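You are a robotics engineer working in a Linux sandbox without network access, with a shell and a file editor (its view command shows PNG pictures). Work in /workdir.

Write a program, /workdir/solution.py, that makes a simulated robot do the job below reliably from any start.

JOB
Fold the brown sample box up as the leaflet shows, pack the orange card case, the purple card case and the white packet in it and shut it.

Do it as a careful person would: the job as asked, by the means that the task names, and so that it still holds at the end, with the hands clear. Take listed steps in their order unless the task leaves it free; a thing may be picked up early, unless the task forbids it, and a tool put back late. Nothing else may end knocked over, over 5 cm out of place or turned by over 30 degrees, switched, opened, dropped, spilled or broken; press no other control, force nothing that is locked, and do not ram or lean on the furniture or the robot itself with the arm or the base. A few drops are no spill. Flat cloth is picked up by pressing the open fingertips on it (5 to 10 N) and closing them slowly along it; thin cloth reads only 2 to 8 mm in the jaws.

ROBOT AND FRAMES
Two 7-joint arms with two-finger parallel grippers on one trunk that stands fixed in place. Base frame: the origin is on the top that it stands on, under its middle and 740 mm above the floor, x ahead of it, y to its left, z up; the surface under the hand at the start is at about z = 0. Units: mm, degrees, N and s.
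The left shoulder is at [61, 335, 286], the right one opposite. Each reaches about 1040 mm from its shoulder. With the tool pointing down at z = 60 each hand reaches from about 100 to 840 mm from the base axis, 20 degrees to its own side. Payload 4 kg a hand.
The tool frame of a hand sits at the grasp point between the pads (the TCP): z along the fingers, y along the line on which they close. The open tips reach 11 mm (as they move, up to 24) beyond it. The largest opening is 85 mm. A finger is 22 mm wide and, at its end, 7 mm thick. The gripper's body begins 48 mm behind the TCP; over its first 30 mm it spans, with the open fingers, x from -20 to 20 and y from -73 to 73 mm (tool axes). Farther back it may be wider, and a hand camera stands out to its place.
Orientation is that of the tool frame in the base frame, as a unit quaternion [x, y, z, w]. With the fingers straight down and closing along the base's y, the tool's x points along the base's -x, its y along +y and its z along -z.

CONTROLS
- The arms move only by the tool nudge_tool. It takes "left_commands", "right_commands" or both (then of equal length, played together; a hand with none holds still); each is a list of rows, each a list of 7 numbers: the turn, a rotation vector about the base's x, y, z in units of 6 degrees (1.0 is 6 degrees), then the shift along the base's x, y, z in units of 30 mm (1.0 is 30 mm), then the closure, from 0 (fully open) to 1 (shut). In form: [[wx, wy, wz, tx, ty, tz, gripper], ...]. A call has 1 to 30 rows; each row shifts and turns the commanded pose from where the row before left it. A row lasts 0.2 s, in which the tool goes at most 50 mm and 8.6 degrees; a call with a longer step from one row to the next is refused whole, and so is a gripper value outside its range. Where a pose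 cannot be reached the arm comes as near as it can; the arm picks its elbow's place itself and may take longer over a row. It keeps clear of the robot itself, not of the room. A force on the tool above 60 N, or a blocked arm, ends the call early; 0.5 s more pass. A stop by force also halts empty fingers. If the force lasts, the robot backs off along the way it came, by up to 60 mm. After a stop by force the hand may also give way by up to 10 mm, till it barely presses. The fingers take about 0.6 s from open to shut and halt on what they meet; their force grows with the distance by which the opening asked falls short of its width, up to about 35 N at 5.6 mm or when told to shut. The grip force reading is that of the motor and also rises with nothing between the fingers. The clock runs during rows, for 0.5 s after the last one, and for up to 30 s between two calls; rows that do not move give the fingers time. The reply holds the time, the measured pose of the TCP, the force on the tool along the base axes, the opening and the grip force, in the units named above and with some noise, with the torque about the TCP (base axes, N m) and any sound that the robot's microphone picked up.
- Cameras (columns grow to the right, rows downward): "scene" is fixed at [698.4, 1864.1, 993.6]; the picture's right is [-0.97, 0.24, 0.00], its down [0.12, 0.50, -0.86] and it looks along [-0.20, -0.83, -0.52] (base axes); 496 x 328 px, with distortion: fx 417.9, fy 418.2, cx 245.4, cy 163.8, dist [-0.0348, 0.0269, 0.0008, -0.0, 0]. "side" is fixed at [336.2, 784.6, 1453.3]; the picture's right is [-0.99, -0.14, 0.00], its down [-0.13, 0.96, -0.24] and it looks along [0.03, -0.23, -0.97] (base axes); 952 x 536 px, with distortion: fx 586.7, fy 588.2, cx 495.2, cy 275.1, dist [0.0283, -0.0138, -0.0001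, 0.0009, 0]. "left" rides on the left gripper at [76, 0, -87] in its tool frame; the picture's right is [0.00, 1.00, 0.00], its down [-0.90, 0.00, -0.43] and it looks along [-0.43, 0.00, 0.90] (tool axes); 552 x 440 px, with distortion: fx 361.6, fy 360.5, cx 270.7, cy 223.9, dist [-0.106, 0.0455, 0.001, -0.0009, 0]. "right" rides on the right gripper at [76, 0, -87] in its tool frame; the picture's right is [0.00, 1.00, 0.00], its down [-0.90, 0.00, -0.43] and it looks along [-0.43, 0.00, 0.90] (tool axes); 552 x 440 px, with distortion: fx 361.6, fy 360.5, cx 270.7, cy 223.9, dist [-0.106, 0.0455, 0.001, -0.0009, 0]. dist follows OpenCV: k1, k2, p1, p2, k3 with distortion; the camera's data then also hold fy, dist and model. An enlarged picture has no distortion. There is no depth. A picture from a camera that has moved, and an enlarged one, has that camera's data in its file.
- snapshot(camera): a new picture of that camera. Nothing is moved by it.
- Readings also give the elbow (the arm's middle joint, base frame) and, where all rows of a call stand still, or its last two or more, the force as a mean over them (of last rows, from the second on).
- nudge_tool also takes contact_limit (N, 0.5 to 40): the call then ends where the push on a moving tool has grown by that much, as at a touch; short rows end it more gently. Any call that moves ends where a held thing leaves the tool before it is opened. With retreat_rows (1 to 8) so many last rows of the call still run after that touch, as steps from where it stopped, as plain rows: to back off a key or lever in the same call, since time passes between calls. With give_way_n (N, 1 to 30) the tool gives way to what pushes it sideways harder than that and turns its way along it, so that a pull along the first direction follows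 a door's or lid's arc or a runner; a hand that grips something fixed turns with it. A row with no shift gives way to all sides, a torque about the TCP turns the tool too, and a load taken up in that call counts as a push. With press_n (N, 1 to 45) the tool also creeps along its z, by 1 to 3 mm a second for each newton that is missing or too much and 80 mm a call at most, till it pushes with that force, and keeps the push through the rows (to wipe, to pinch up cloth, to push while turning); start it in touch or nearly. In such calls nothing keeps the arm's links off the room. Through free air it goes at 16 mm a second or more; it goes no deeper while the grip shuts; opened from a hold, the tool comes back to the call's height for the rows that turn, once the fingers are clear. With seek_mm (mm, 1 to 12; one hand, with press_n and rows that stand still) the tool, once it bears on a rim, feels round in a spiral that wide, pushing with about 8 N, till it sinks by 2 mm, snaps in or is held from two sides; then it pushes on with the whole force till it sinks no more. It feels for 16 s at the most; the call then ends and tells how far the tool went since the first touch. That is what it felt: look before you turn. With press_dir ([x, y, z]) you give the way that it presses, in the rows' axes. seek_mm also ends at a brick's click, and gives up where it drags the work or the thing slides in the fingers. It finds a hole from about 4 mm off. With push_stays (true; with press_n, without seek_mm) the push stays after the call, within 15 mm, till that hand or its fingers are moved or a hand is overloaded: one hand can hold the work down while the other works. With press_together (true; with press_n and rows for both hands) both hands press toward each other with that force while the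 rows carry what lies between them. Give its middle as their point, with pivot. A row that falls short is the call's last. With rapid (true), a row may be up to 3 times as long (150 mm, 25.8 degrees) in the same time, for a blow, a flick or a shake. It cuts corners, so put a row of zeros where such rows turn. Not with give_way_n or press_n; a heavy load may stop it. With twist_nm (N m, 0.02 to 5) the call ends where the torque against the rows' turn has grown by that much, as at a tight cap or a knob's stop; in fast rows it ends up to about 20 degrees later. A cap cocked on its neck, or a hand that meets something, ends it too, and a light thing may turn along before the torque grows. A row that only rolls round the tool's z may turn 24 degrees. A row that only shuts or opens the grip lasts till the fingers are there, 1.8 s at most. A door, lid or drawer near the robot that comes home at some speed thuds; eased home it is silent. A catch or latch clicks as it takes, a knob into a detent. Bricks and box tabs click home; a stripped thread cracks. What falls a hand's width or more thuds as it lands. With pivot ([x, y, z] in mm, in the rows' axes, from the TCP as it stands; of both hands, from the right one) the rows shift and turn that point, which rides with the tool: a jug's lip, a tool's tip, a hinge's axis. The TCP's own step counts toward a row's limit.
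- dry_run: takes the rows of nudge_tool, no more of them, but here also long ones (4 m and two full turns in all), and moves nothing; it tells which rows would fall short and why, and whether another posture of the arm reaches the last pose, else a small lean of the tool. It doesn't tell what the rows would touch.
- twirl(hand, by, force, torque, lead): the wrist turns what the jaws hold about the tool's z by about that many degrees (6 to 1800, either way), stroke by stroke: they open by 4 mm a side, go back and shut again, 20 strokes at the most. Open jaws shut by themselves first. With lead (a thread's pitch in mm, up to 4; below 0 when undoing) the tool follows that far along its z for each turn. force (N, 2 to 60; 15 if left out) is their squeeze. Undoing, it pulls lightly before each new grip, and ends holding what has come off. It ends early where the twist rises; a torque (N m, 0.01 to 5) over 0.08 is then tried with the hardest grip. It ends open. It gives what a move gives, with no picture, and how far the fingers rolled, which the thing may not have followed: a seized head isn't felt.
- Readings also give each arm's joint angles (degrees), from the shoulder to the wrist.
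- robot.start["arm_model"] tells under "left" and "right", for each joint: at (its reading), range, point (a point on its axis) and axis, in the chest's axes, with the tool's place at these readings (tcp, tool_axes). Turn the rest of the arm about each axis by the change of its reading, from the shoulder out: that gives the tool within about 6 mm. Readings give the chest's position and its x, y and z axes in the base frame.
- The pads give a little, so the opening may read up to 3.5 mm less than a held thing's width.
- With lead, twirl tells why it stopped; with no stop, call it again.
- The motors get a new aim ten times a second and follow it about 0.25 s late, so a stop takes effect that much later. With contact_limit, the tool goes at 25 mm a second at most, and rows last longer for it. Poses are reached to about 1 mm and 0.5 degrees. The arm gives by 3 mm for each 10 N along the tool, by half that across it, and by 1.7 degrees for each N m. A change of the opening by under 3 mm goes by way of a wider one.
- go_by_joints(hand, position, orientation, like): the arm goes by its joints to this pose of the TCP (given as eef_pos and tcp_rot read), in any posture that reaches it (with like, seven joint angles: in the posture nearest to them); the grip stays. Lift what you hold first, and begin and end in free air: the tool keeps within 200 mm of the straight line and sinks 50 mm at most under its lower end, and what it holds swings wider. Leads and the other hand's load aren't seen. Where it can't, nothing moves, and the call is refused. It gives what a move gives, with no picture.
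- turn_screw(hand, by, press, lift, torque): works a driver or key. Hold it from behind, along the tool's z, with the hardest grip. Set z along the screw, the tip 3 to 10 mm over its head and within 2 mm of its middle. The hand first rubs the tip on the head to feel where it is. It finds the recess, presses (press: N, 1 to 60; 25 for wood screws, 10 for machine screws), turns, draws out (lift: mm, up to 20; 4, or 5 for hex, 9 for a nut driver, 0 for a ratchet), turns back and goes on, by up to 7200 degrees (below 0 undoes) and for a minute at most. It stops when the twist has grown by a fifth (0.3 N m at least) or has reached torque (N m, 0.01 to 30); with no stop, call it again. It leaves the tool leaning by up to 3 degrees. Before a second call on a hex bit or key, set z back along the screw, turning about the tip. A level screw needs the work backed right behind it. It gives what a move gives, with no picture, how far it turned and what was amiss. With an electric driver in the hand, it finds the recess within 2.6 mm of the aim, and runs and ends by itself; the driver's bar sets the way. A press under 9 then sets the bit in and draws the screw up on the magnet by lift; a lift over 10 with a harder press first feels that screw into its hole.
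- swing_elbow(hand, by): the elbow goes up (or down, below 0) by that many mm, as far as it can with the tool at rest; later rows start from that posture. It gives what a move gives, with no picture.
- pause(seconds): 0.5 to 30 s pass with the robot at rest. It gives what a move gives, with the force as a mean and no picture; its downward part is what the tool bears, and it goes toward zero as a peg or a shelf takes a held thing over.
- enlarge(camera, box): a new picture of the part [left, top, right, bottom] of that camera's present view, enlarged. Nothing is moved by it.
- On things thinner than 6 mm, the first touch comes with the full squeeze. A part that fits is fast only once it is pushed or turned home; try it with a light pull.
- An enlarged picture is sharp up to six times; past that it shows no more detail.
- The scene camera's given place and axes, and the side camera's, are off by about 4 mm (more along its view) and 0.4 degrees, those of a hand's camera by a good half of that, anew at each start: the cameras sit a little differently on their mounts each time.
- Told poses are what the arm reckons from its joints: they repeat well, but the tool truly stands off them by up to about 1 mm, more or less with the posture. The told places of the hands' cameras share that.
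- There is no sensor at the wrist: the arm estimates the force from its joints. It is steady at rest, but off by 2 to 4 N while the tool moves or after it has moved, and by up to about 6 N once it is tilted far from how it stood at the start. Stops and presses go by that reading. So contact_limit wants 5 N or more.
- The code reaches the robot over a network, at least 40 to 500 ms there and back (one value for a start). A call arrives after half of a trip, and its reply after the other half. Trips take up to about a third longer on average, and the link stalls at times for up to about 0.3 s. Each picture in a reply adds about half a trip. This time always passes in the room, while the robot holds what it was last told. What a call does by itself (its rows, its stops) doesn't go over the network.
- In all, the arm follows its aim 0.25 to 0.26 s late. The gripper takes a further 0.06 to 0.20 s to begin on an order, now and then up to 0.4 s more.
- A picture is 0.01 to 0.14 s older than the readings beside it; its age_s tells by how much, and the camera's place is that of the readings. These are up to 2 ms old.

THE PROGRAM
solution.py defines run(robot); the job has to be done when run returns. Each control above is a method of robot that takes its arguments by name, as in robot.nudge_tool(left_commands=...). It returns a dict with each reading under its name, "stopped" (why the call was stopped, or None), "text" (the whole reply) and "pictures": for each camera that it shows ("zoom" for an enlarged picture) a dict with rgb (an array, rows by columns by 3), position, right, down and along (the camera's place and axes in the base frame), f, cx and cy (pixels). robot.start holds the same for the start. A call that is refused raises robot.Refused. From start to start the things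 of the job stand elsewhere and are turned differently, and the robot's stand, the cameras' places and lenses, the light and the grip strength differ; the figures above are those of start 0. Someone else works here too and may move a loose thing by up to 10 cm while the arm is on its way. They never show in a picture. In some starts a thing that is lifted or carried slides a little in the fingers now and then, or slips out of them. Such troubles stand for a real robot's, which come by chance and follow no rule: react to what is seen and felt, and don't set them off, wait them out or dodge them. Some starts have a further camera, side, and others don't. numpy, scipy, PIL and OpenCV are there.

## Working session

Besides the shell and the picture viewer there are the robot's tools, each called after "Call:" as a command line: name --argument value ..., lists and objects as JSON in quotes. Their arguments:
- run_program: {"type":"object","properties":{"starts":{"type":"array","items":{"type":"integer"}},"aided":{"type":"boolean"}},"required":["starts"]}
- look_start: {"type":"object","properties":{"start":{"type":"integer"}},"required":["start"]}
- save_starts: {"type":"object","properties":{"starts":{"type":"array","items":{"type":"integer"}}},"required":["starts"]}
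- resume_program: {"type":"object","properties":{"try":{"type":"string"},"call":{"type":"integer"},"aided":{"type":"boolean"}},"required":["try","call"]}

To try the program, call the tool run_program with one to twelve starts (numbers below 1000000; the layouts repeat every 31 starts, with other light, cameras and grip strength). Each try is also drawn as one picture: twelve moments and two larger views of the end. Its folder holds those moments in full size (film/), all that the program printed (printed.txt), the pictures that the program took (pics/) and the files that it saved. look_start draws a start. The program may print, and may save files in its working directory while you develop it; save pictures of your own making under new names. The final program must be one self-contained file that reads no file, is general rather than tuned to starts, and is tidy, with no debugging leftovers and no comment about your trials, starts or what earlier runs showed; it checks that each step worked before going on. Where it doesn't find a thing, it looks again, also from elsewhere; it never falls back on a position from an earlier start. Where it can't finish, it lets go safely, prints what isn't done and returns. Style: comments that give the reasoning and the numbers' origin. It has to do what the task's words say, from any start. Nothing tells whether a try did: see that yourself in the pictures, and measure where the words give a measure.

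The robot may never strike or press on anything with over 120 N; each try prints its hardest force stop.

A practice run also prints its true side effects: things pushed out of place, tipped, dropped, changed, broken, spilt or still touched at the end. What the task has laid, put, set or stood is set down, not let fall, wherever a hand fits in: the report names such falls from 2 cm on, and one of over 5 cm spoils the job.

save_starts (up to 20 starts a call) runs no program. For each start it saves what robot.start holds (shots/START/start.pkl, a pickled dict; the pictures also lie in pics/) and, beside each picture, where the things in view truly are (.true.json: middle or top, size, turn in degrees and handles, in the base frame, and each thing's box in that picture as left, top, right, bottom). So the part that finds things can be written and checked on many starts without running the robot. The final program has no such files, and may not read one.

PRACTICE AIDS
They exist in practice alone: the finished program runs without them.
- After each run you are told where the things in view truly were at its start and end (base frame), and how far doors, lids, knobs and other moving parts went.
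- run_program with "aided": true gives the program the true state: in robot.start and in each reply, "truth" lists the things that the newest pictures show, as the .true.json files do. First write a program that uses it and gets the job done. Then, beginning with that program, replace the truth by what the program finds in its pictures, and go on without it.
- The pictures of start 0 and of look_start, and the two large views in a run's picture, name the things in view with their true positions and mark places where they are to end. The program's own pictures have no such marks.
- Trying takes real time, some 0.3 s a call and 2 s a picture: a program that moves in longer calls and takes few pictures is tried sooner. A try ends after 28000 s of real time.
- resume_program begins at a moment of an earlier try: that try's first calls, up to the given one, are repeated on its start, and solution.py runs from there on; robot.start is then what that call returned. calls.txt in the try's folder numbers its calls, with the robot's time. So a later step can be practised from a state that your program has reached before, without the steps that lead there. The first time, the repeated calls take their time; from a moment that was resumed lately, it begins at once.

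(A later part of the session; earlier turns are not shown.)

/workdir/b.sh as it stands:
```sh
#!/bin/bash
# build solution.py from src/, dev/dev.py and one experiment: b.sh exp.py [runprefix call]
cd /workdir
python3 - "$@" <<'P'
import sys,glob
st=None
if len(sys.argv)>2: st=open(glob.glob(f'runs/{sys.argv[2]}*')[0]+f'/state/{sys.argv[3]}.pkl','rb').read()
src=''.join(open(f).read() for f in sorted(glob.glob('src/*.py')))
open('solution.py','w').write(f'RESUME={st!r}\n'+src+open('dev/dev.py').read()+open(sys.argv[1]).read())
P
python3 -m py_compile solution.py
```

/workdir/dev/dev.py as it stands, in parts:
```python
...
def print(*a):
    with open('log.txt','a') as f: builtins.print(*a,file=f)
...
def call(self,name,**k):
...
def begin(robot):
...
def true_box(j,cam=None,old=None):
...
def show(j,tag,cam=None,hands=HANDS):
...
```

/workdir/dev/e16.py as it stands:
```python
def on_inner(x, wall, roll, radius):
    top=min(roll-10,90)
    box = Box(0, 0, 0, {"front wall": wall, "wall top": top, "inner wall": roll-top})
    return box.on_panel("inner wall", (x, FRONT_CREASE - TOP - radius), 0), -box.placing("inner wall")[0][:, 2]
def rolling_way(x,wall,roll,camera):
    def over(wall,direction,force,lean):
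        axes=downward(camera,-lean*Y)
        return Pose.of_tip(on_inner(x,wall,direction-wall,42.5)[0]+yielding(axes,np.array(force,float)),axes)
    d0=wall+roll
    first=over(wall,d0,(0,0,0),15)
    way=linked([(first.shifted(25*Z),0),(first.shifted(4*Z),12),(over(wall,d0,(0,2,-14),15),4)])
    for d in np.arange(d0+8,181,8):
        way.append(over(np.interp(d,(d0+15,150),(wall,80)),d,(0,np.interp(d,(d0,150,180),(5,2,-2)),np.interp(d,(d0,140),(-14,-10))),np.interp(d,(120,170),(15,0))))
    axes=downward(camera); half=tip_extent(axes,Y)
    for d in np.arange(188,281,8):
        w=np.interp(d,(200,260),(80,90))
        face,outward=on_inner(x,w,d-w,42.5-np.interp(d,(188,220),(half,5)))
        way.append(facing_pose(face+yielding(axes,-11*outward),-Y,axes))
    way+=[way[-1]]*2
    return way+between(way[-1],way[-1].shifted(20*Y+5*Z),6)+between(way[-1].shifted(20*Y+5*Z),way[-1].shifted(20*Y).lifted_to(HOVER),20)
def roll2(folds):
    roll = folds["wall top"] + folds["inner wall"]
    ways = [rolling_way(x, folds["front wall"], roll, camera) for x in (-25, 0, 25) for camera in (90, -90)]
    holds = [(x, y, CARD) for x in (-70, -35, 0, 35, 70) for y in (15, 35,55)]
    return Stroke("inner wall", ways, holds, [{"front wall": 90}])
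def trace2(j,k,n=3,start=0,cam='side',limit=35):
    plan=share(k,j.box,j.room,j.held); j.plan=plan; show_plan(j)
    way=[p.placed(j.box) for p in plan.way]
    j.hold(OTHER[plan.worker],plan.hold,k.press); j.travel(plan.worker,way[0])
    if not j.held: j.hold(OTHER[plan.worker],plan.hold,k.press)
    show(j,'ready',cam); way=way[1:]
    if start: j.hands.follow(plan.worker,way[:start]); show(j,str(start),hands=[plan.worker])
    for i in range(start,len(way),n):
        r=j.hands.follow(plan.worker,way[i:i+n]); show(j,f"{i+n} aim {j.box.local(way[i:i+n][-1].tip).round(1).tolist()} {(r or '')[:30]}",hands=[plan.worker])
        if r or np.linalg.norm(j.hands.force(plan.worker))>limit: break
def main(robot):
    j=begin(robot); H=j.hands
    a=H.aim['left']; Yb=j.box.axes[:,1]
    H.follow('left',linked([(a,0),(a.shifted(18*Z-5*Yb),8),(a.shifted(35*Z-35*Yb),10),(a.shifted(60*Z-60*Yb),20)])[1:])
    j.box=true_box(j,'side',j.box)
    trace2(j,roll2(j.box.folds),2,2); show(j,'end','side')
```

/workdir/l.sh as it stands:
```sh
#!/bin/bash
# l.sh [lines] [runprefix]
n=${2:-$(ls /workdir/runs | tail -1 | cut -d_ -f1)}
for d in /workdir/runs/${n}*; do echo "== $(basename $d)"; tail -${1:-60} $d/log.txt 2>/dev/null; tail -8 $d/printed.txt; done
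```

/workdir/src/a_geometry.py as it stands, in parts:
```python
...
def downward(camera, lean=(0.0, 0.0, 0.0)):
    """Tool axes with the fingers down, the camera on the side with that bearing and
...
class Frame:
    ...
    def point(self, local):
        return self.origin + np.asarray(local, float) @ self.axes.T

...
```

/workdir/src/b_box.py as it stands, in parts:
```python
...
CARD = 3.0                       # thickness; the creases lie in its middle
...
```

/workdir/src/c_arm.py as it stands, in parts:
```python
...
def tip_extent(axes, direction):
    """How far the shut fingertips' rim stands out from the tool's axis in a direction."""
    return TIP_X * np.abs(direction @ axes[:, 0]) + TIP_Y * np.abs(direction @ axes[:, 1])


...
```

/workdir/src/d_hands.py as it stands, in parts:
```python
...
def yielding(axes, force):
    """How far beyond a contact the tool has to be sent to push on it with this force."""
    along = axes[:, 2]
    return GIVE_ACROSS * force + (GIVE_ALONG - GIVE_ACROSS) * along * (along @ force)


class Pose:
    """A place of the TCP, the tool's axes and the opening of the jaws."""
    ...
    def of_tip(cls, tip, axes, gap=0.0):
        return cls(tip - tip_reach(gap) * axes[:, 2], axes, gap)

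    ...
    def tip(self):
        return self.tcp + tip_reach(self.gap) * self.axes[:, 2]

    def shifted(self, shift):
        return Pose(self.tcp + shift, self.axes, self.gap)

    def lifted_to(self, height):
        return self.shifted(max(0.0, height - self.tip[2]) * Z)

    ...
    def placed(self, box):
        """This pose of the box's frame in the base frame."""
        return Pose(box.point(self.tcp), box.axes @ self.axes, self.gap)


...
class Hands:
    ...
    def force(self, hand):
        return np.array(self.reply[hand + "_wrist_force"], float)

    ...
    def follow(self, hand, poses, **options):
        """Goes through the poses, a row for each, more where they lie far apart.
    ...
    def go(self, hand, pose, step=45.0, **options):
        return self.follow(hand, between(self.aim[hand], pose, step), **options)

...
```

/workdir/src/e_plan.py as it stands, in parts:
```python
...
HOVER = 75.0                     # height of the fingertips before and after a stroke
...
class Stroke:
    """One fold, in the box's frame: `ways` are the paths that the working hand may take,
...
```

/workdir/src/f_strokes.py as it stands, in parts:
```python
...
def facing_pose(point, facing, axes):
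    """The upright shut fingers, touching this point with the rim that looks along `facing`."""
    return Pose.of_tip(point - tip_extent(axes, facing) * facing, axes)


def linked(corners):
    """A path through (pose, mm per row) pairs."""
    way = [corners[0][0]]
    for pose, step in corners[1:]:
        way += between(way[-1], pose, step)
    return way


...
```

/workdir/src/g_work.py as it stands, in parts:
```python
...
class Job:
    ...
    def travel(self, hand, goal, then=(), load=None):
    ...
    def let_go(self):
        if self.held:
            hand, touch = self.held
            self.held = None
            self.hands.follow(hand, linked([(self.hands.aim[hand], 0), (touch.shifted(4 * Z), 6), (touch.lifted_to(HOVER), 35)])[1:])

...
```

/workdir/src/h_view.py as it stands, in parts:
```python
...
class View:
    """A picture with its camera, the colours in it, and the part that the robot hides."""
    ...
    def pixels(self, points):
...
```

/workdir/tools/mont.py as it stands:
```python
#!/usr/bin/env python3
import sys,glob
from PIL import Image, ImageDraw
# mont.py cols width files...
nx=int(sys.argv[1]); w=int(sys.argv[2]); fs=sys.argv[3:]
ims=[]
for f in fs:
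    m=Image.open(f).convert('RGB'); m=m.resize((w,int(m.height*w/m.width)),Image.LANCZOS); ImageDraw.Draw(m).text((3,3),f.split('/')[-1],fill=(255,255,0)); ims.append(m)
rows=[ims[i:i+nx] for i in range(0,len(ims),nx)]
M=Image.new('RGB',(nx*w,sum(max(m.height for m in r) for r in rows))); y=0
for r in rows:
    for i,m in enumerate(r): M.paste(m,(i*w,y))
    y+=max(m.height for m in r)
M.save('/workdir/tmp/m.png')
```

```bash
cd /workdir && ./l.sh 60
```

```text
== 032_start26
   plan 31 worker left cam 90 hold [-70.0, 55.0, 6.0] roll 7 lean [-14.0, 3.0]
[109] ready t=212 box [428.6, -91.2] y175.5 FW=56 WT=25 LS=72 LFE=80 LBE=-7 RS=77 RFE=84 | l [24.9, -107.0, 112.1] f[0, 0, 1] | r [-70.8, 54.0, 4.4] f[0, 0, 31]
[110] 2 d[-0.2, -0.2] -0.0  | l [24.2, -106.6, 90.4] f[0, 0, 1]
[111] 4 aim [25.0, -106.9, 84.9]  d[-0.2, -0.0] 0.0 FW=53 WT=28 | l [24.3, -107.4, 87.1] f[2, -2, 6]
[112] 6 aim [25.0, -98.1, 83.2]  d[-0.2, -0.0] 0.0 FW=50 WT=40 IW=6 | l [24.4, -98.5, 85.7] f[1, -3, 8]
[113] 8 aim [25.0, -82.0, 84.3]  d[-0.2, -0.0] 0.0 FW=57 WT=46 IW=8 | l [24.1, -81.9, 86.9] f[1, -2, 8]
[114] 10 aim [25.0, -64.3, 82.4]  d[-0.2, -0.0] 0.0 FW=66 WT=50 IW=9 LFE=80 | l [24.1, -63.7, 85.0] f[2, -1, 8]
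[115] 12 aim [25.0, -47.9, 76.6]  d[-0.2, -0.0] 0.0 FW=78 WT=52 IW=10 LFE=90 RFE=86 | l [24.2, -46.0, 80.0] f[2, 1, 7]
[116] 14 aim [25.0, -35.5, 66.7]  d[-0.2, -0.0] 0.0 FW=85 WT=57 IW=12 LS=74 LFE=103 RS=78 RFE=97 | l [23.9, -33.1, 70.7] f[1, 3, 8]
[117] 16 aim [25.0, -31.7, 53.9]  d[-0.4, -0.0] -0.0 FW=86 WT=70 IW=13 LS=80 LFE=111 RS=83 RFE=102 | l [23.6, -28.3, 58.8] f[1, 3, 8]
[118] 18 aim [25.0, -31.2, 40.2]  d[-0.4, -0.0] -0.0 FW=86 WT=88 LS=91 LFE=109 RS=90 RFE=100 | l [23.7, -28.4, 45.4] f[0, 1, 8]
[119] 20 aim [25.0, -32.1, 30.8]  d[-0.4, -0.0] -0.0 WT=90 LS=92 RS=90 | l [23.8, -28.4, 43.8] f[4, -2, 24]
[120] 22 aim [25.0, -34.3, 21.0]  d[-0.4, -0.0] -0.0 IW=14 | l [23.7, -28.3, 43.3] f[9, -2, 40]
[121] end t=224 box [428.8, -91.4] y175.5 FW=86 WT=89 IW=15 LS=92 LFE=108 LBE=-7 RS=91 RFE=100 RBE=-22 | l [23.7, -28.3, 43.3] f[9, -2, 40] | r [-70.9, 54.1, 4.4] f[0, 0, 31]
```

```bash
cd /workdir && python3 - <<'E'
s=open('dev/e16.py').read()
s=s[:s.index('def main')]
s+='''
def main(robot):
    j=begin(robot); H=j.hands; j.box=true_box(j,'side',j.box); x=25; camera=90
    def over(wall,direction,force,lean):
        axes=downward(camera,-lean*Y)
        return Pose.of_tip(on_inner(x,wall,direction-wall,42.5)[0]+yielding(axes,np.array(force,float)),axes)
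    way=[over(84,162,(0,0,-8),0),over(84,170,(0,-1,-8),-6),over(84,178,(0,-2,-8),-12),over(84,186,(0,-3,-10),-18)]
    way+=[over(85,d,(0,-3,-12),-18) for d in (194,202,210)]
    axes=downward(camera,18*Y); half=tip_extent(axes,Y)
    for d in np.arange(218,281,7):
        w=np.interp(d,(200,260),(85,90))
        face,outward=on_inner(x,w,d-w,42.5-np.interp(d,(218,250),(9,7)))
        way.append(facing_pose(face+yielding(axes,-11*outward),-Y,axes))
    for p in way:
        r=H.follow('left',[p.placed(j.box)]); show(j,f"aim {p.tip.round(1).tolist()} {(r or '')[:30]}",hands=['left'])
        if r or np.linalg.norm(H.force('left'))>45: break
    show(j,'end','side')
'''
open('dev/e17.py','w').write(s)
E
./b.sh dev/e17.py 032 116
```

```text
(no output)
```

Call:
resume_program --try "032_start26" --call 116 --aided true

```text
start 26: the program ran to its end; ended at 234 s after 18 calls; force stops 0; side effects: samples is still touched; samples inner is still touched; picture: runs/033_start26/film.png
truly, at the start (base frame, mm): brown sample box middle [218.0, 77.0, 2.0], turned 172.0 degrees; orange card case middle [474.0, -4.0, 9.0], turned -36.0 degrees; brown sample box inside top [218.0, 75.0, 3.0], turned 172.0 degrees; purple card case middle [364.0, -264.0, 9.0], turned -152.0 degrees; white packet middle [483.0, -217.0, 10.0], turned -101.0 degrees; brown sample box left front ear middle [374.0, 152.0, 2.0], turned to -0.0 degrees (shut 90.0, open 0.0); brown sample box left side middle [361.0, 56.0, 2.0], turned to 0.0 degrees (shut 90.0, open 0.0); brown sample box left back ear middle [347.0, -36.0, 2.0], turned to 0.0 degrees (shut 90.0, open 0.0); brown sample box front wall middle [231.0, 170.0, 2.0], turned to -0.0 degrees (shut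 90.0, open 0.0); brown sample box wall top middle [235.0, 196.0, 2.0], turned to -0.0 degrees (shut 90.0, open 0.0); brown sample box inner wall middle [239.0, 221.0, 2.0], turned to -0.0 degrees (shut 90.0, open 0.0); brown sample box left lid wing middle [324.0, -127.0, 2.0], turned to 0.0 degrees (shut 90.0, open 0.0); brown sample box back wall middle [204.0, -16.0, 2.0], turned to -0.0 degrees (shut 90.0, open 0.0); brown sample box lid flap middle [179.0, -188.0, 2.0], turned to 0.0 degrees (shut 90.0, open 0.0); brown sample box lid middle [191.0, -104.0, 2.0], turned to -0.0 degrees (shut 90.0, open 0.0); brown sample box right front ear middle [89.0, 194.0, 2.0], turned to -0.0 degrees (shut 90.0, open 0.0)
truly, at the end (base frame, mm): brown sample box middle [431.0, -87.0, 2.0], turned 174.0 degrees; orange card case middle [704.0, -236.0, 9.0], turned -66.0 degrees; brown sample box inside top [431.0, -88.0, 3.0], turned 174.0 degrees; purple card case middle [354.0, -480.0, 9.0], turned 169.0 degrees; white packet middle [494.0, -515.0, 10.0], turned -139.0 degrees; brown sample box inner wall middle [438.0, -25.0, 27.0], turned to 96.6 degrees (shut 90.0, open 0.0); brown sample box wall top middle [438.0, -18.0, 48.0], turned to 74.1 degrees (shut 90.0, open 0.0); brown sample box front wall middle [439.0, -15.0, 24.0], turned to 88.9 degrees (shut 90.0, open 0.0); brown sample box left back ear middle [545.0, -193.0, 24.0], turned to -6.8 degrees (shut 90.0, open 0.0); brown sample box left side middle [552.0, -100.0, 24.0], turned to 88.2 degrees (shut 90.0, open 0.0); brown sample box back wall middle [420.0, -180.0, 2.0], turned to 0.3 degrees (shut 90.0, open 0.0); brown sample box right side middle [309.0, -73.0, 24.0], turned to 88.2 degrees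 (shut 90.0, open 0.0); brown sample box left lid wing middle [543.0, -286.0, 2.0], turned to 0.1 degrees (shut 90.0, open 0.0); brown sample box lid middle [410.0, -269.0, 2.0], turned to -0.3 degrees (shut 90.0, open 0.0); brown sample box right back ear middle [290.0, -163.0, 24.0], turned to -21.8 degrees (shut 90.0, open 0.0); brown sample box lid flap middle [401.0, -353.0, 2.0], turned to -0.0 degrees (shut 90.0, open 0.0)
truly, parts that move: brown sample box left front ear turns from 90 (shut) to 0 (open) degrees: -0 at the start, -0 to 132 on the way, 89.5 at the end; brown sample box left side turns from 90 (shut) to 0 (open) degrees: 0 at the start, 0 to 92.1 on the way, 88.2 at the end; brown sample box left back ear turns from 90 (shut) to 0 (open) degrees: 0 at the start, -6.8 to 0 on the way, -6.8 at the end; brown sample box front wall turns from 90 (shut) to 0 (open) degrees: -0 at the start, -0 to 99.4 on the way, 88.9 at the end; brown sample box wall top turns from 90 (shut) to 0 (open) degrees: -0 at the start, -0 to 87.5 on the way, 74.1 at the end; brown sample box inner wall turns from 90 (shut) to 0 (open) degrees: -0 at the start, -0 to 96.6 on the way, 96.6 at the end; brown sample box left lid wing turns from 90 (shut) to 0 (open) degrees: 0 at the start, 0 to 0.1 on the way, 0.1 at the end; brown sample box back wall turns from 90 (shut) to 0 (open) degrees: -0 at the start, -0 to 0.3 on the way, 0.3 at the end
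```

```bash
cd /workdir && ./l.sh 60
```

```text
== 033_start26
[118] aim [25.0, -30.1, 61.2]  d[-0.2, -0.0] -0.0 FW=89 WT=61 IW=12 LS=77 LFE=111 LBE=-7 RS=80 RFE=103 | l [24.0, -27.5, 64.9] f[1, 2, 7]
[119] aim [25.0, -28.5, 54.6]  d[-0.2, -0.0] -0.0 FW=90 WT=66 LS=80 LFE=114 RS=83 RFE=105 | l [23.9, -25.4, 59.5] f[1, 1, 7]
[120] aim [25.0, -27.8, 47.8]  d[-0.2, -0.0] -0.0 WT=74 LS=85 LFE=115 RS=86 | l [23.9, -24.4, 52.9] f[2, 1, 8]
[121] aim [25.0, -27.8, 40.4]  d[-0.2, -0.0] -0.0 FW=88 WT=86 LS=90 LFE=110 RS=89 RFE=100 | l [24.0, -25.7, 44.4] f[-1, 2, 7]
[122] aim [25.0, -27.6, 33.7]  d[-0.2, -0.0] -0.0 FW=89 WT=88 LS=92 RS=90 | l [23.9, -25.1, 41.3] f[2, -1, 14]
[123] aim [25.0, -29.3, 28.0]  d[-0.2, -0.0] -0.0 WT=87 IW=15 | l [23.8, -25.0, 40.8] f[4, -1, 24]
[124] aim [25.0, -31.7, 22.6]  d[-0.2, -0.0] -0.0 WT=85 IW=19 | l [23.8, -25.4, 39.9] f[5, 0, 30]
[125] aim [25.0, -33.3, 24.7]  d[-0.2, -0.0] -0.0 WT=82 IW=23 LFE=109 | l [23.8, -25.7, 38.9] f[4, 5, 23]
[126] aim [25.0, -35.9, 21.6]  d[-0.2, -0.2] -0.0 WT=80 IW=27 LFE=108 | l [23.8, -26.1, 37.7] f[4, 7, 26]
[127] aim [25.0, -38.9, 18.9]  d[-0.2, -0.2] -0.0 WT=78 IW=33 LFE=106 RFE=98 | l [24.0, -26.7, 36.2] f[4, 9, 28]
[128] aim [25.0, -42.2, 16.4]  d[-0.2, -0.2] -0.0 FW=90 WT=61 IW=61 LFE=104 RS=86 RFE=93 | l [24.0, -29.2, 31.6] f[1, 12, 21]
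[129] aim [25.0, -45.8, 14.4]  d[-0.2, -0.4] -0.2 FW=91 WT=52 IW=76 LFE=102 RFE=94 | l [23.9, -31.3, 29.5] f[0, 15, 21]
[130] aim [25.0, -49.7, 13.0]  d[-0.1, -0.8] -0.0 WT=47 IW=92 LFE=98 RFE=93 | l [24.0, -35.7, 25.5] f[-1, 14, 17]
[131] aim [25.0, -53.8, 12.3]  d[-0.3, -1.4] -0.3 FW=89 WT=74 IW=96 LS=88 LFE=90 RS=88 RFE=90 | l [24.3, -49.4, 13.2] f[-1, 6, 1]
[132] aim [25.0, -58.3, 12.1]  d[-1.0, -2.5] -0.8  | l [23.4, -50.9, 13.4] f[-3, 10, 1]
[133] aim [25.0, -62.8, 12.5]  d[-1.8, -4.8] -1.9  | l [23.3, -54.2, 15.0] f[-4, 10, 0]
[134] end t=234 box [430.8, -86.6] y173.6 FW=89 WT=74 IW=97 LS=88 LFE=90 LBE=-7 RS=88 RFE=90 | l [23.3, -54.2, 15.0] f[-4, 10, 0] | r [-70.8, 52.0, 4.5] f[1, -3, 31]
```

```bash
cd /workdir && cat > dev/e18.py <<'E'
def main(robot):
    j=begin(robot); H=j.hands; j.box=true_box(j,'side',j.box); B=j.box
    a=H.aim['left']; Yb=B.axes[:,1]
    for k in (6,12,18,26,36):
        H.follow('left',[a.shifted(k*Yb+k/4*Z)]); show(j,str(k),hands=['left'])
    H.go('left',H.aim['left'].lifted_to(HOVER+10),15); show(j,'up','side')
    j.box=B=true_box(j,None,B)
    axes=downward(0)
    g=Pose.of_tip(np.array([25,-62,12.]),axes,50)
    j.travel('left',g.lifted_to(HOVER).placed(B))
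    H.go('left',g.placed(B),12); show(j,'down',hands=['left'])
    for gap,y in ((40,-62),(30,-63),(22,-64),(16,-66),(11,-68),(6,-68),(0,-68),(0,-68),(12,-68),(20,-68),(40,-68)):
        r=H.follow('left',[Pose.of_tip(np.array([25,y,12.]),axes,gap).placed(B)]*2); show(j,f'{gap} {r} {H.reply["left_gripper_force"]}',hands=['left'])
    H.go('left',H.aim['left'].lifted_to(HOVER+10),15); j.let_go(); show(j,'end','side')
E
./b.sh dev/e18.py 033 131
```

```text
(no output)
```

Call:
resume_program --try "033_start26" --call 131 --aided true

```text
start 26: the program ran to its end; ended at 261 s after 24 calls; force stops 0; side effects: none; picture: runs/034_start26/film.png
truly, at the start (base frame, mm): brown sample box middle [218.0, 77.0, 2.0], turned 172.0 degrees; orange card case middle [474.0, -4.0, 9.0], turned -36.0 degrees; brown sample box inside top [218.0, 75.0, 3.0], turned 172.0 degrees; purple card case middle [364.0, -264.0, 9.0], turned -152.0 degrees; white packet middle [483.0, -217.0, 10.0], turned -101.0 degrees; brown sample box left front ear middle [374.0, 152.0, 2.0], turned to -0.0 degrees (shut 90.0, open 0.0); brown sample box left side middle [361.0, 56.0, 2.0], turned to 0.0 degrees (shut 90.0, open 0.0); brown sample box left back ear middle [347.0, -36.0, 2.0], turned to 0.0 degrees (shut 90.0, open 0.0); brown sample box front wall middle [231.0, 170.0, 2.0], turned to -0.0 degrees (shut 90.0, open 0.0); brown sample box wall top middle [235.0, 196.0, 2.0], turned to -0.0 degrees (shut 90.0, open 0.0); brown sample box inner wall middle [239.0, 221.0, 2.0], turned to -0.0 degrees (shut 90.0, open 0.0); brown sample box left lid wing middle [324.0, -127.0, 2.0], turned to 0.0 degrees (shut 90.0, open 0.0); brown sample box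 back wall middle [204.0, -16.0, 2.0], turned to -0.0 degrees (shut 90.0, open 0.0); brown sample box lid flap middle [179.0, -188.0, 2.0], turned to 0.0 degrees (shut 90.0, open 0.0); brown sample box lid middle [191.0, -104.0, 2.0], turned to -0.0 degrees (shut 90.0, open 0.0); brown sample box right front ear middle [89.0, 194.0, 2.0], turned to -0.0 degrees (shut 90.0, open 0.0)
truly, at the end (base frame, mm): brown sample box middle [428.0, -93.0, 2.0], turned 176.0 degrees; orange card case middle [704.0, -236.0, 9.0], turned -66.0 degrees; brown sample box inside top [428.0, -95.0, 3.0], turned 176.0 degrees; purple card case middle [354.0, -480.0, 9.0], turned 169.0 degrees; white packet middle [494.0, -515.0, 10.0], turned -139.0 degrees; brown sample box inner wall middle [436.0, 13.0, 40.0], turned to 49.5 degrees (shut 90.0, open 0.0); brown sample box wall top middle [437.0, 23.0, 18.0], turned to 52.3 degrees (shut 90.0, open 0.0); brown sample box front wall middle [435.0, 0.0, 8.0], turned to 16.6 degrees (shut 90.0, open 0.0); brown sample box left back ear middle [557.0, -197.0, 19.0], turned to -6.8 degrees (shut 90.0, open 0.0); brown sample box right front ear middle [329.0, -14.0, 33.0], turned to 83.8 degrees (shut 90.0, open 0.0); brown sample box left side middle [562.0, -103.0, 20.0], turned to 56.6 degrees (shut 90.0, open 0.0); brown sample box back wall middle [421.0, -187.0, 2.0], turned to 0.1 degrees (shut 90.0, open 0.0); brown sample box left front ear middle [544.0, -28.0, 36.0], turned to 79.8 degrees (shut 90.0, open 0.0); brown sample box right side middle [298.0, -83.0, 22.0], turned to 66.9 degrees (shut 90.0, open 0.0); brown sample box left lid wing middle [548.0, -289.0, 2.0], turned to 0.1 degrees (shut 90.0, open 0.0); brown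 sample box lid middle [414.0, -276.0, 2.0], turned to -0.1 degrees (shut 90.0, open 0.0)
truly, parts that move: brown sample box left front ear turns from 90 (shut) to 0 (open) degrees: -0 at the start, -0 to 114.9 on the way, 79.8 at the end; brown sample box left side turns from 90 (shut) to 0 (open) degrees: 0 at the start, 0 to 92.1 on the way, 56.6 at the end; brown sample box left back ear turns from 90 (shut) to 0 (open) degrees: 0 at the start, -6.8 to 0 on the way, -6.8 at the end; brown sample box front wall turns from 90 (shut) to 0 (open) degrees: -0 at the start, -0.1 to 90.8 on the way, 16.6 at the end; brown sample box wall top turns from 90 (shut) to 0 (open) degrees: -0 at the start, -0 to 95 on the way, 52.3 at the end; brown sample box inner wall turns from 90 (shut) to 0 (open) degrees: -0 at the start, -0 to 96.4 on the way, 49.5 at the end; brown sample box left lid wing turns from 90 (shut) to 0 (open) degrees: 0 at the start, 0 to 0.1 on the way, 0.1 at the end; brown sample box back wall turns from 90 (shut) to 0 (open) degrees: -0 at the start, -0 to 0.4 on the way, 0.1 at the end
```

```bash
cd /workdir && ./l.sh 60
```

```text
== 034_start26
[133] 6 d[0.0, 0.0] 0.0 FW=88 WT=74 IW=90 LS=88 LFE=89 LBE=-7 RS=88 RFE=89 | l [24.9, -44.2, 14.5] f[0, 3, 1]
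[134] 12 d[0.0, 0.0] 0.0 IW=81 | l [24.7, -39.6, 16.6] f[1, 1, 2]
[135] 18 d[0.0, 0.0] 0.0 WT=72 IW=75 | l [25.1, -33.7, 17.3] f[0, 0, 3]
[136] 26 d[0.0, 0.0] 0.0 FW=86 WT=67 IW=70 | l [25.3, -25.6, 18.5] f[-1, 0, 3]
[137] 36 d[0.0, 0.0] 0.0 FW=56 WT=46 IW=50 LS=74 LFE=80 RS=79 RFE=84 | l [25.0, -16.8, 20.7] f[-1, 0, 1]
[139] up t=238 box [429.0, -90.0] y175.2 FW=56 WT=46 IW=50 LS=74 LFE=80 LBE=-7 RS=79 RFE=84 | l [24.8, -15.9, 85.0] f[2, 1, 0] | r [-70.7, 54.7, 4.3] f[1, -1, 32]
[141] down d[-0.8, 4.8] 1.0 FW=-0 WT=91 IW=81 LFE=83 RFE=89 | l [24.2, -63.7, 12.7] f[1, -3, 4] g50.4
[142] 40 None 1.4 d[-0.8, 4.8] 1.0 FW=1 WT=93 IW=83 LS=72 LFE=82 RFE=85 | l [23.9, -63.1, 12.4] f[-1, -3, 3] g40.7
[143] 30 None 0.6 d[-0.8, 4.8] 1.0 FW=3 WT=94 LS=72 RS=77 | l [24.4, -64.2, 12.3] f[-1, -2, 4] g29.9
[144] 22 None 0.2 d[-0.8, 4.8] 1.0 FW=5 WT=95 IW=84 | l [24.2, -64.2, 11.9] f[0, -1, 5] g22.1
[145] 16 None 0.1 d[-0.8, 4.8] 1.0  | l [24.0, -65.7, 11.8] f[-1, 1, 5] g16.1
[146] 11 None 0.1 d[-0.8, 4.8] 1.0 FW=6 | l [24.1, -67.0, 11.6] f[0, 1, 5] g10.8
[147] 6 None 0.1 d[-0.8, 4.8] 1.0 FW=8 | l [24.4, -68.0, 11.8] f[0, 1, 5] g5.5
[148] 0 None 33.7 d[-0.8, 4.8] 1.0 FW=11 LFE=85 RFE=86 | l [24.4, -67.9, 11.9] f[0, 1, 4]
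[149] 0 None 34.2 d[-0.8, 4.8] 1.0  | l [24.4, -67.9, 11.9] f[0, 1, 4]
[150] 12 None 0.1 d[-0.8, 4.8] 1.0 FW=8 WT=93 IW=87 LFE=82 RFE=84 | l [24.5, -66.9, 12.3] f[0, 1, 4] g11.5
[151] 20 None 0.0 d[-0.8, 4.8] 1.0 FW=5 WT=91 | l [24.6, -67.2, 12.7] f[-1, 1, 4] g19.6
[152] 40 None 0.1 d[-0.8, 4.8] 1.0 FW=-0 WT=89 IW=86 LFE=81 | l [24.5, -68.2, 12.2] f[0, 1, 4] g40.0
[155] end t=260 box [428.0, -93.2] y175.8 FW=17 WT=52 IW=50 LS=57 LFE=80 LBE=-7 RS=67 RFE=84 | l [24.7, -68.4, 84.2] f[1, -2, 1] g39.6 | r [-70.1, 55.3, 74.6] f[-1, 0, 1]
```

```bash
cd /workdir && cat > dev/e19.py <<'E'
def zoom_at(j,cam,point,half):
    r=j.hands.call('snapshot',camera=cam); V=View(r['pictures'][cam],[]); u,v=V.pixels(j.box.point(point))
    w,h=V.size
    box=[int(max(0,u-half)),int(max(0,v-half*.7)),int(min(w,u+half)),int(min(h,v+half*.7))]
    try: j.hands.call('enlarge',camera=cam,box=box)
    except Exception as e: print(cam,box,e)
def main(robot):
    j=begin(robot); H=j.hands; j.box=true_box(j,'side',j.box); B=j.box
    zoom_at(j,'side',(-20,-60,10),80); zoom_at(j,'left',(67,-60,3),120); zoom_at(j,'right',(-67,-60,3),120); zoom_at(j,'scene',(0,-60,3),60)
    print(H.reply['truth'][:20])
E
./b.sh dev/e19.py 033 131
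```

```text
(no output)
```

Call:
resume_program --try "033_start26" --call 131 --aided true

```text
start 26: the program ran to its end; ended at 234 s after 9 calls; force stops 0; side effects: samples is still touched; samples inner is still touched; picture: runs/035_start26/film.png
truly, at the start (base frame, mm): brown sample box middle [218.0, 77.0, 2.0], turned 172.0 degrees; orange card case middle [474.0, -4.0, 9.0], turned -36.0 degrees; brown sample box inside top [218.0, 75.0, 3.0], turned 172.0 degrees; purple card case middle [364.0, -264.0, 9.0], turned -152.0 degrees; white packet middle [483.0, -217.0, 10.0], turned -101.0 degrees; brown sample box left front ear middle [374.0, 152.0, 2.0], turned to -0.0 degrees (shut 90.0, open 0.0); brown sample box left side middle [361.0, 56.0, 2.0], turned to 0.0 degrees (shut 90.0, open 0.0); brown sample box left back ear middle [347.0, -36.0, 2.0], turned to 0.0 degrees (shut 90.0, open 0.0); brown sample box front wall middle [231.0, 170.0, 2.0], turned to -0.0 degrees (shut 90.0, open 0.0); brown sample box wall top middle [235.0, 196.0, 2.0], turned to -0.0 degrees (shut 90.0, open 0.0); brown sample box inner wall middle [239.0, 221.0, 2.0], turned to -0.0 degrees (shut 90.0, open 0.0); brown sample box left lid wing middle [324.0, -127.0, 2.0], turned to 0.0 degrees (shut 90.0, open 0.0); brown sample box back wall middle [204.0, -16.0, 2.0], turned to -0.0 degrees (shut 90.0, open 0.0); brown sample box lid flap middle [179.0, -188.0, 2.0], turned to 0.0 degrees (shut 90.0, open 0.0); brown sample box lid middle [191.0, -104.0, 2.0], turned to -0.0 degrees (shut 90.0, open 0.0); brown sample box right front ear middle [89.0, 194.0, 2.0], turned to -0.0 degrees (shut 90.0, open 0.0)
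truly, at the end (base frame, mm): brown sample box middle [429.0, -90.0, 2.0], turned 175.0 degrees; orange card case middle [704.0, -236.0, 9.0], turned -66.0 degrees; brown sample box inside top [429.0, -92.0, 3.0], turned 175.0 degrees; purple card case middle [354.0, -480.0, 9.0], turned 169.0 degrees; white packet middle [494.0, -515.0, 10.0], turned -139.0 degrees; brown sample box inner wall middle [434.0, -28.0, 27.0], turned to 96.4 degrees (shut 90.0, open 0.0); brown sample box wall top middle [435.0, -21.0, 48.0], turned to 74.2 degrees (shut 90.0, open 0.0); brown sample box front wall middle [435.0, -18.0, 24.0], turned to 88.9 degrees (shut 90.0, open 0.0); brown sample box left back ear middle [546.0, -194.0, 24.0], turned to -6.8 degrees (shut 90.0, open 0.0); brown sample box left side middle [551.0, -100.0, 24.0], turned to 88.2 degrees (shut 90.0, open 0.0); brown sample box right front ear middle [342.0, -14.0, 25.0], turned to 89.5 degrees (shut 90.0, open 0.0); brown sample box back wall middle [421.0, -184.0, 2.0], turned to 0.2 degrees (shut 90.0, open 0.0); brown sample box right side middle [307.0, -80.0, 24.0], turned to 88.2 degrees (shut 90.0, open 0.0); brown sample box left front ear middle [528.0, -30.0, 25.0], turned to 89.5 degrees (shut 90.0, open 0.0); brown sample box left lid wing middle [547.0, -287.0, 2.0], turned to 0.1 degrees (shut 90.0, open 0.0); brown sample box lid middle [413.0, -273.0, 2.0], turned to -0.1 degrees (shut 90.0, open 0.0)
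truly, parts that move: brown sample box left front ear turns from 90 (shut) to 0 (open) degrees: -0 at the start, -0 to 89.6 on the way, 89.5 at the end; brown sample box left side turns from 90 (shut) to 0 (open) degrees: 0 at the start, 0 to 88.2 on the way, 88.2 at the end; brown sample box left back ear turns from 90 (shut) to 0 (open) degrees: 0 at the start, -6.8 to 0 on the way, -6.8 at the end; brown sample box front wall turns from 90 (shut) to 0 (open) degrees: -0 at the start, -0 to 88.9 on the way, 88.9 at the end; brown sample box wall top turns from 90 (shut) to 0 (open) degrees: -0 at the start, -0 to 74.2 on the way, 74.2 at the end; brown sample box inner wall turns from 90 (shut) to 0 (open) degrees: -0 at the start, -0 to 96.4 on the way, 96.4 at the end; brown sample box left lid wing turns from 90 (shut) to 0 (open) degrees: 0 at the start, 0 to 0.1 on the way, 0.1 at the end; brown sample box back wall turns from 90 (shut) to 0 (open) degrees: -0 at the start, -0 to 0.2 on the way, 0.2 at the end
```

```bash
cd /workdir && ./l.sh 60 | cut -c1-1500; ls runs/035*/pics | tail -20
```

```text
== 035_start26
[{'name': 'brown sample box', 'centre': [429.0, -90.0, 2.0], 'size': [243.0, 143.0, 3.0], 'yaw': 175.0, 'tilt': 0, 'foot_top_z': [0.0, 3.0]}, {'name': 'orange card case', 'centre': [704.0, -236.0, 9.0], 'size': [59.0, 99.0, 18.0], 'yaw': -66.0, 'tilt': 0, 'foot_top_z': [0.0, 18.0]}, {'name': 'brown sample box inside', 'top': [429.0, -92.0, 3.0], 'size': [216.0, 106.0], 'yaw': 175.0}, {'name': 'purple card case', 'centre': [354.0, -480.0, 9.0], 'size': [59.0, 99.0, 18.0], 'yaw': 169.0, 'tilt': 0, 'foot_top_z': [0.0, 18.0]}, {'name': 'white packet', 'centre': [494.0, -515.0, 10.0], 'size': [44.0, 66.0, 20.0], 'yaw': -139.0, 'tilt': 0, 'foot_top_z':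 [0.0, 20.0]}, {'name': 'brown sample box inner wall', 'centre': [434.0, -28.0, 27.0], 'handles': [[434.0, -31.0, 13.0]], 'moves': 'turns', 'axis': [1.0, -0.08, 0.0], 'pivot': [435.0, -24.0, 49.0], 'now': 96.4, 'shut_open': [90.0, 0.0]}, {'name': 'brown sample box wall top', 'centre': [435.0, -21.0, 48.0], 'moves': 'turns', 'axis': [1.0, -0.08, 0.0], 'pivot': [435.0, -18.0, 47.0], 'now': 74.2, 'shut_open': [90.0, 0.0]}, {'name': 'brown sample box front wall', 'centre': [435.0, -18.0, 24.0], 'moves': 'turns', 'axis': [1.0, -0.08, 0.0], 'pivot': [435.0, -19.0, 2.0], 'now': 88.9, 'shut_open': [90.0, 0.0]}, {'name': 'brown sample box left back ear', 'centre': [546.0, -194.0, 24.0], 'handles': [[546.0, -213.0, 15.0]], 'moves': 'turns', 'axis': [-0.03, 0.0, -1.0], 'pivot': [545.0, -168.0, 25.0], 'now': -6.8, 'shut_open': [90.0, 0.0]}, {'nam
170_side.json
170_side.png
171_side.json
171_side.png
172_zoom.json
172_zoom.png
173_left.json
173_left.png
174_zoom.json
174_zoom.png
175_right.json
175_right.png
176_zoom.json
176_zoom.png
177_scene.json
177_scene.png
178_zoom.json
178_zoom.png
```

```bash
cd /workdir && python3 tools/mont.py 2 640 runs/035*/pics/17[2468]_zoom.png
```

```text
(no output)
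```

View /workdir/tmp/m.png

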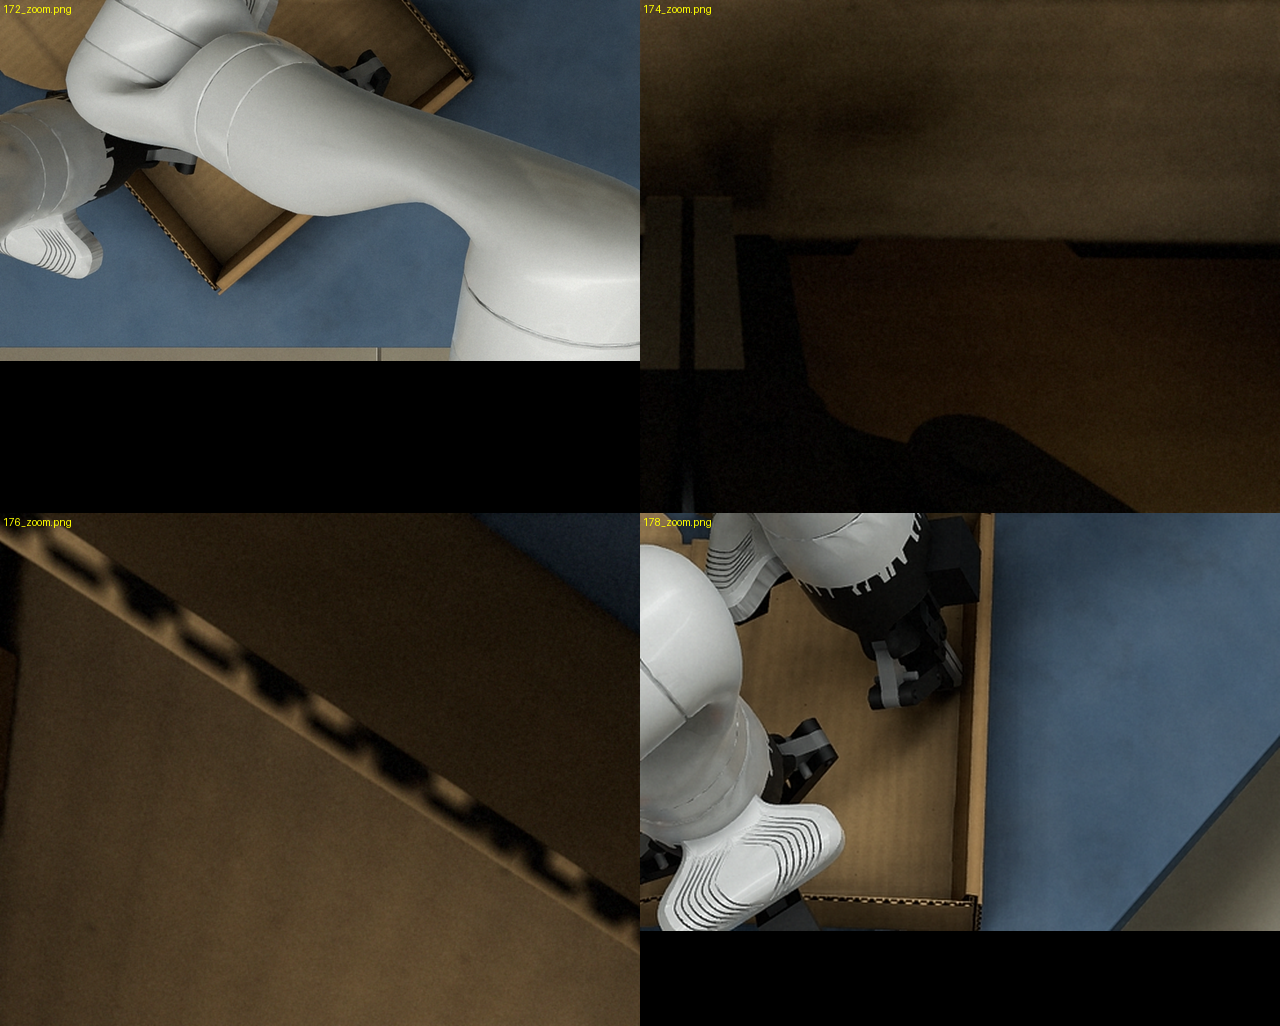

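```bash
cd /workdir && python3 - <<'E'
s=open('dev/e16.py').read()
a=s.index('def rolling_way'); b=s.index('def trace2')
s=s[:a]+'''def rolling_way(x,wall,roll,camera):
    def over(wall,direction,force,lean):
        axes=downward(camera,-lean*Y)
        return Pose.of_tip(on_inner(x,wall,direction-wall,42.5)[0]+yielding(axes,np.array(force,float)),axes)
    d0=wall+roll
    first=over(wall,d0,(0,0,0),12)
    way=linked([(first.shifted(25*Z),0),(first.shifted(4*Z),12),(over(wall,d0,(0,2,-14),12),4)])
    for d in np.arange(d0+8,201,8):
        way.append(over(np.interp(d,(d0+15,150,190),(wall,76,84)),d,(0,np.interp(d,(d0,150,180),(5,2,-2)),np.interp(d,(d0,140,190,200),(-14,-10,-10,-20))),np.interp(d,(110,190),(12,-15))))
    for d in np.arange(205,271,6):
        axes=downward(camera,np.interp(d,(225,260),(15,8))*Y)
        w=np.interp(d,(200,260),(85,90))
        face,outward=on_inner(x,w,d-w,42.5-np.interp(d,(205,250),(9,7)))
        way.append(facing_pose(face+yielding(axes,-np.interp(d,(205,230,255),(24,14,10))*outward),-Y,axes))
    way+=[way[-1].shifted(-k*Y) for k in range(2,24,2)]
    return way
def roll2(folds):
    roll = folds["wall top"] + folds["inner wall"]
    ways = [rolling_way(0, folds["front wall"], roll, camera) for camera in (90, -90)]
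    holds = [(0, y, CARD) for y in (55,95,140)]
    return Stroke("inner wall", ways, holds, [{"front wall": 90}],press=48)
'''+s[b:].replace("trace2(j,roll2(j.box.folds),2,2)","trace2(j,roll2(j.box.folds),2,12,limit=45)")
open('dev/e20.py','w').write(s)
E
./b.sh dev/e20.py 031 100
```

```text
(no output)
```

Call:
resume_program --try "031_start26" --call 100 --aided true

```text
start 26: the program ran to its end; ended at 231 s after 25 calls; force stops 0; side effects: samples inner is still touched; samples lid is still touched; picture: runs/036_start26/film.png
truly, at the start (base frame, mm): brown sample box middle [218.0, 77.0, 2.0], turned 172.0 degrees; orange card case middle [474.0, -4.0, 9.0], turned -36.0 degrees; brown sample box inside top [218.0, 75.0, 3.0], turned 172.0 degrees; purple card case middle [364.0, -264.0, 9.0], turned -152.0 degrees; white packet middle [483.0, -217.0, 10.0], turned -101.0 degrees; brown sample box left front ear middle [374.0, 152.0, 2.0], turned to -0.0 degrees (shut 90.0, open 0.0); brown sample box left side middle [361.0, 56.0, 2.0], turned to 0.0 degrees (shut 90.0, open 0.0); brown sample box left back ear middle [347.0, -36.0, 2.0], turned to 0.0 degrees (shut 90.0, open 0.0); brown sample box front wall middle [231.0, 170.0, 2.0], turned to -0.0 degrees (shut 90.0, open 0.0); brown sample box wall top middle [235.0, 196.0, 2.0], turned to -0.0 degrees (shut 90.0, open 0.0); brown sample box inner wall middle [239.0, 221.0, 2.0], turned to -0.0 degrees (shut 90.0, open 0.0); brown sample box left lid wing middle [324.0, -127.0, 2.0], turned to 0.0 degrees (shut 90.0, open 0.0); brown sample box back wall middle [204.0, -16.0, 2.0], turned to -0.0 degrees (shut 90.0, open 0.0); brown sample box lid flap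 middle [179.0, -188.0, 2.0], turned to 0.0 degrees (shut 90.0, open 0.0); brown sample box lid middle [191.0, -104.0, 2.0], turned to -0.0 degrees (shut 90.0, open 0.0); brown sample box right front ear middle [89.0, 194.0, 2.0], turned to -0.0 degrees (shut 90.0, open 0.0)
truly, at the end (base frame, mm): brown sample box middle [428.0, -88.0, 3.0], turned 176.0 degrees; orange card case middle [704.0, -236.0, 9.0], turned -66.0 degrees; brown sample box inside top [428.0, -89.0, 4.0], turned 176.0 degrees; purple card case middle [354.0, -480.0, 9.0], turned 169.0 degrees; white packet middle [494.0, -515.0, 10.0], turned -139.0 degrees; brown sample box inner wall middle [432.0, -23.0, 28.0], turned to 109.5 degrees (shut 90.0, open 0.0); brown sample box wall top middle [433.0, -20.0, 49.0], turned to 70.7 degrees (shut 90.0, open 0.0); brown sample box front wall middle [433.0, -16.0, 26.0], turned to 89.9 degrees (shut 90.0, open 0.0); brown sample box lid middle [415.0, -270.0, 1.0], turned to 1.6 degrees (shut 90.0, open 0.0); brown sample box back wall middle [421.0, -182.0, 2.0], turned to -1.4 degrees (shut 90.0, open 0.0); brown sample box lid flap middle [409.0, -355.0, 2.0], turned to 0.1 degrees (shut 90.0, open 0.0); brown sample box right side middle [306.0, -79.0, 26.0], turned to 88.3 degrees (shut 90.0, open 0.0); brown sample box left side middle [550.0, -96.0, 26.0], turned to 88.3 degrees (shut 90.0, open 0.0); brown sample box right lid wing middle [281.0, -264.0, 2.0], turned to 0.5 degrees (shut 90.0, open 0.0); brown sample box right back ear middle [290.0, -170.0, 25.0], turned to -21.8 degrees (shut 90.0, open 0.0); brown sample box left back ear middle [546.0, -190.0, 25.0], turned to -6.8 degrees (shut 90.0, open 0.0)
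truly, parts that move: brown sample box left front ear turns from 90 (shut) to 0 (open) degrees: -0 at the start, -0 to 132 on the way, 89.6 at the end; brown sample box left side turns from 90 (shut) to 0 (open) degrees: 0 at the start, 0 to 92.3 on the way, 88.3 at the end; brown sample box left back ear turns from 90 (shut) to 0 (open) degrees: 0 at the start, -6.8 to 0 on the way, -6.8 at the end; brown sample box front wall turns from 90 (shut) to 0 (open) degrees: -0 at the start, -0 to 99.4 on the way, 89.9 at the end; brown sample box wall top turns from 90 (shut) to 0 (open) degrees: -0 at the start, -0 to 88.2 on the way, 70.7 at the end; brown sample box inner wall turns from 90 (shut) to 0 (open) degrees: -0 at the start, -0 to 109.6 on the way, 109.5 at the end; brown sample box left lid wing turns from 90 (shut) to 0 (open) degrees: 0 at the start, 0 to 0.4 on the way, 0.4 at the end; brown sample box back wall turns from 90 (shut) to 0 (open) degrees: -0 at the start, -1.4 to 0.2 on the way, -1.4 at the end
```

```bash
cd /workdir && ./l.sh 60
```

```text
== 036_start26
   plan 28 worker left cam 90 hold [0.0, 140.0, 9.0] roll 7 lean [9.0, 26.0]
[108] ready t=212 box [428.3, -91.3] y175.6 FW=56 WT=25 LFE=80 LBE=-7 RBE=-22 | l [-0.2, -107.1, 111.8] f[2, -1, 0] | r [1.3, 140.1, 6.9] f[2, -1, 47]
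[109] 12 d[0.1, -0.1] 0.1 FW=75 WT=54 IW=11 LFE=87 LBE=0 RFE=85 | l [-0.7, -47.6, 79.5] f[1, 0, 10]
[110] 14 aim [-0.0, -37.5, 66.1]  d[0.1, -0.1] 0.1 FW=82 WT=61 IW=12 LFE=101 RFE=95 | l [-0.6, -35.3, 70.6] f[0, 0, 8]
[111] 16 aim [-0.0, -31.2, 53.7]  d[0.0, 0.0] 0.0 FW=85 WT=72 IW=13 LS=81 LFE=111 RS=83 RFE=102 RBE=0 | l [-0.8, -27.9, 58.1] f[0, 1, 8]
[112] 18 aim [0.0, -28.1, 40.7]  d[0.0, 0.0] 0.0 FW=86 WT=87 LS=91 RS=90 RFE=102 | l [-1.0, -25.8, 44.2] f[1, 3, 6]
[113] 20 aim [-0.0, -31.7, 26.7]  d[0.0, 0.0] 0.0 WT=88 IW=15 LS=92 RS=90 | l [-0.7, -25.5, 41.3] f[4, 2, 26]
[114] 22 aim [-0.0, -35.4, 22.8]  d[0.0, 0.0] 0.0 WT=86 IW=18 LFE=110 | l [-0.9, -25.6, 40.7] f[4, 8, 28]
[115] 24 aim [-0.0, -39.0, 19.0]  d[0.0, 0.0] 0.0 WT=84 IW=21 LFE=109 | l [-0.8, -25.9, 39.8] f[4, 11, 32]
[116] 26 aim [0.0, -44.0, 15.3]  d[0.0, 0.0] 0.0 WT=80 IW=28 LFE=108 RFE=100 | l [-0.9, -26.4, 39.1] f[4, 15, 34]
[117] 28 aim [-0.0, -49.3, 12.5]  d[0.0, 0.0] 0.0 FW=90 WT=49 IW=73 LFE=106 RS=85 RFE=93 | l [-1.0, -28.7, 33.7] f[3, 19, 29]
[118] 30 aim [-0.0, -56.3, 11.5]  d[0.0, 0.0] 0.0 FW=91 WT=43 IW=82 LFE=105 RFE=94 | l [-1.0, -29.4, 32.6] f[3, 28, 27]
[119] 32 aim [-0.0, -60.3, 11.5]  d[0.1, -1.0] 0.0 FW=89 WT=71 IW=102 BW=-1 LID=1 LS=88 LFE=90 RS=88 RFE=90 | l [0.8, -50.1, 12.9] f[0, 11, 1]
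[120] 34 aim [0.0, -64.3, 11.5]  d[0.1, -1.0] 0.0 IW=103 | l [0.8, -50.4, 13.3] f[0, 15, 1]
[121] 36 aim [0.0, -68.3, 11.5]  d[0.1, -1.6] 0.2 IW=110 | l [0.8, -54.7, 13.1] f[1, 18, 1]
[122] 38 aim [0.0, -72.3, 11.5]  d[0.1, -1.8] 0.0  | l [1.0, -54.9, 13.7] f[0, 21, 0]
[123] 40 aim [0.0, -76.3, 11.5]  d[0.6, -2.6] 0.3  | l [1.8, -55.8, 13.1] f[1, 25, -1]
[124] 42 aim [0.0, -78.3, 11.5]  d[0.7, -3.8] 0.4  | l [2.4, -56.9, 13.3] f[2, 28, 0]
[125] end t=230 box [428.0, -87.6] y176.0 FW=90 WT=71 IW=110 LID=2 LS=88 LFE=90 RS=88 RFE=90 | l [2.4, -56.9, 13.3] f[2, 28, 0] | r [1.1, 137.1, 6.8] f[1, -6, 46]
```

```bash
cd /workdir && cat > dev/e21.py <<'E'
def main(robot):
    j=begin(robot); H=j.hands; j.box=true_box(j,'side',j.box); B=j.box
    a=H.aim['left']; Yb=B.axes[:,1]
    for k in (2,4,6,8):
        H.follow('left',[a.shifted(-k*Z)]); show(j,'down'+str(k),hands=['left'])
    print(H.reply['text'][:600]); a=H.aim['left']
    for k in (6,12,18,24,30,40):
        H.follow('left',[a.shifted(k*Yb+min(k/3,6)*Z)]); show(j,str(k),hands=['left'])
    H.go('left',H.aim['left'].lifted_to(HOVER+10),15); show(j,'up','side')
E
./b.sh dev/e21.py 036 122; grep -i -c -E "click|sound" runs/036*/calls.txt
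```

```text
0
```

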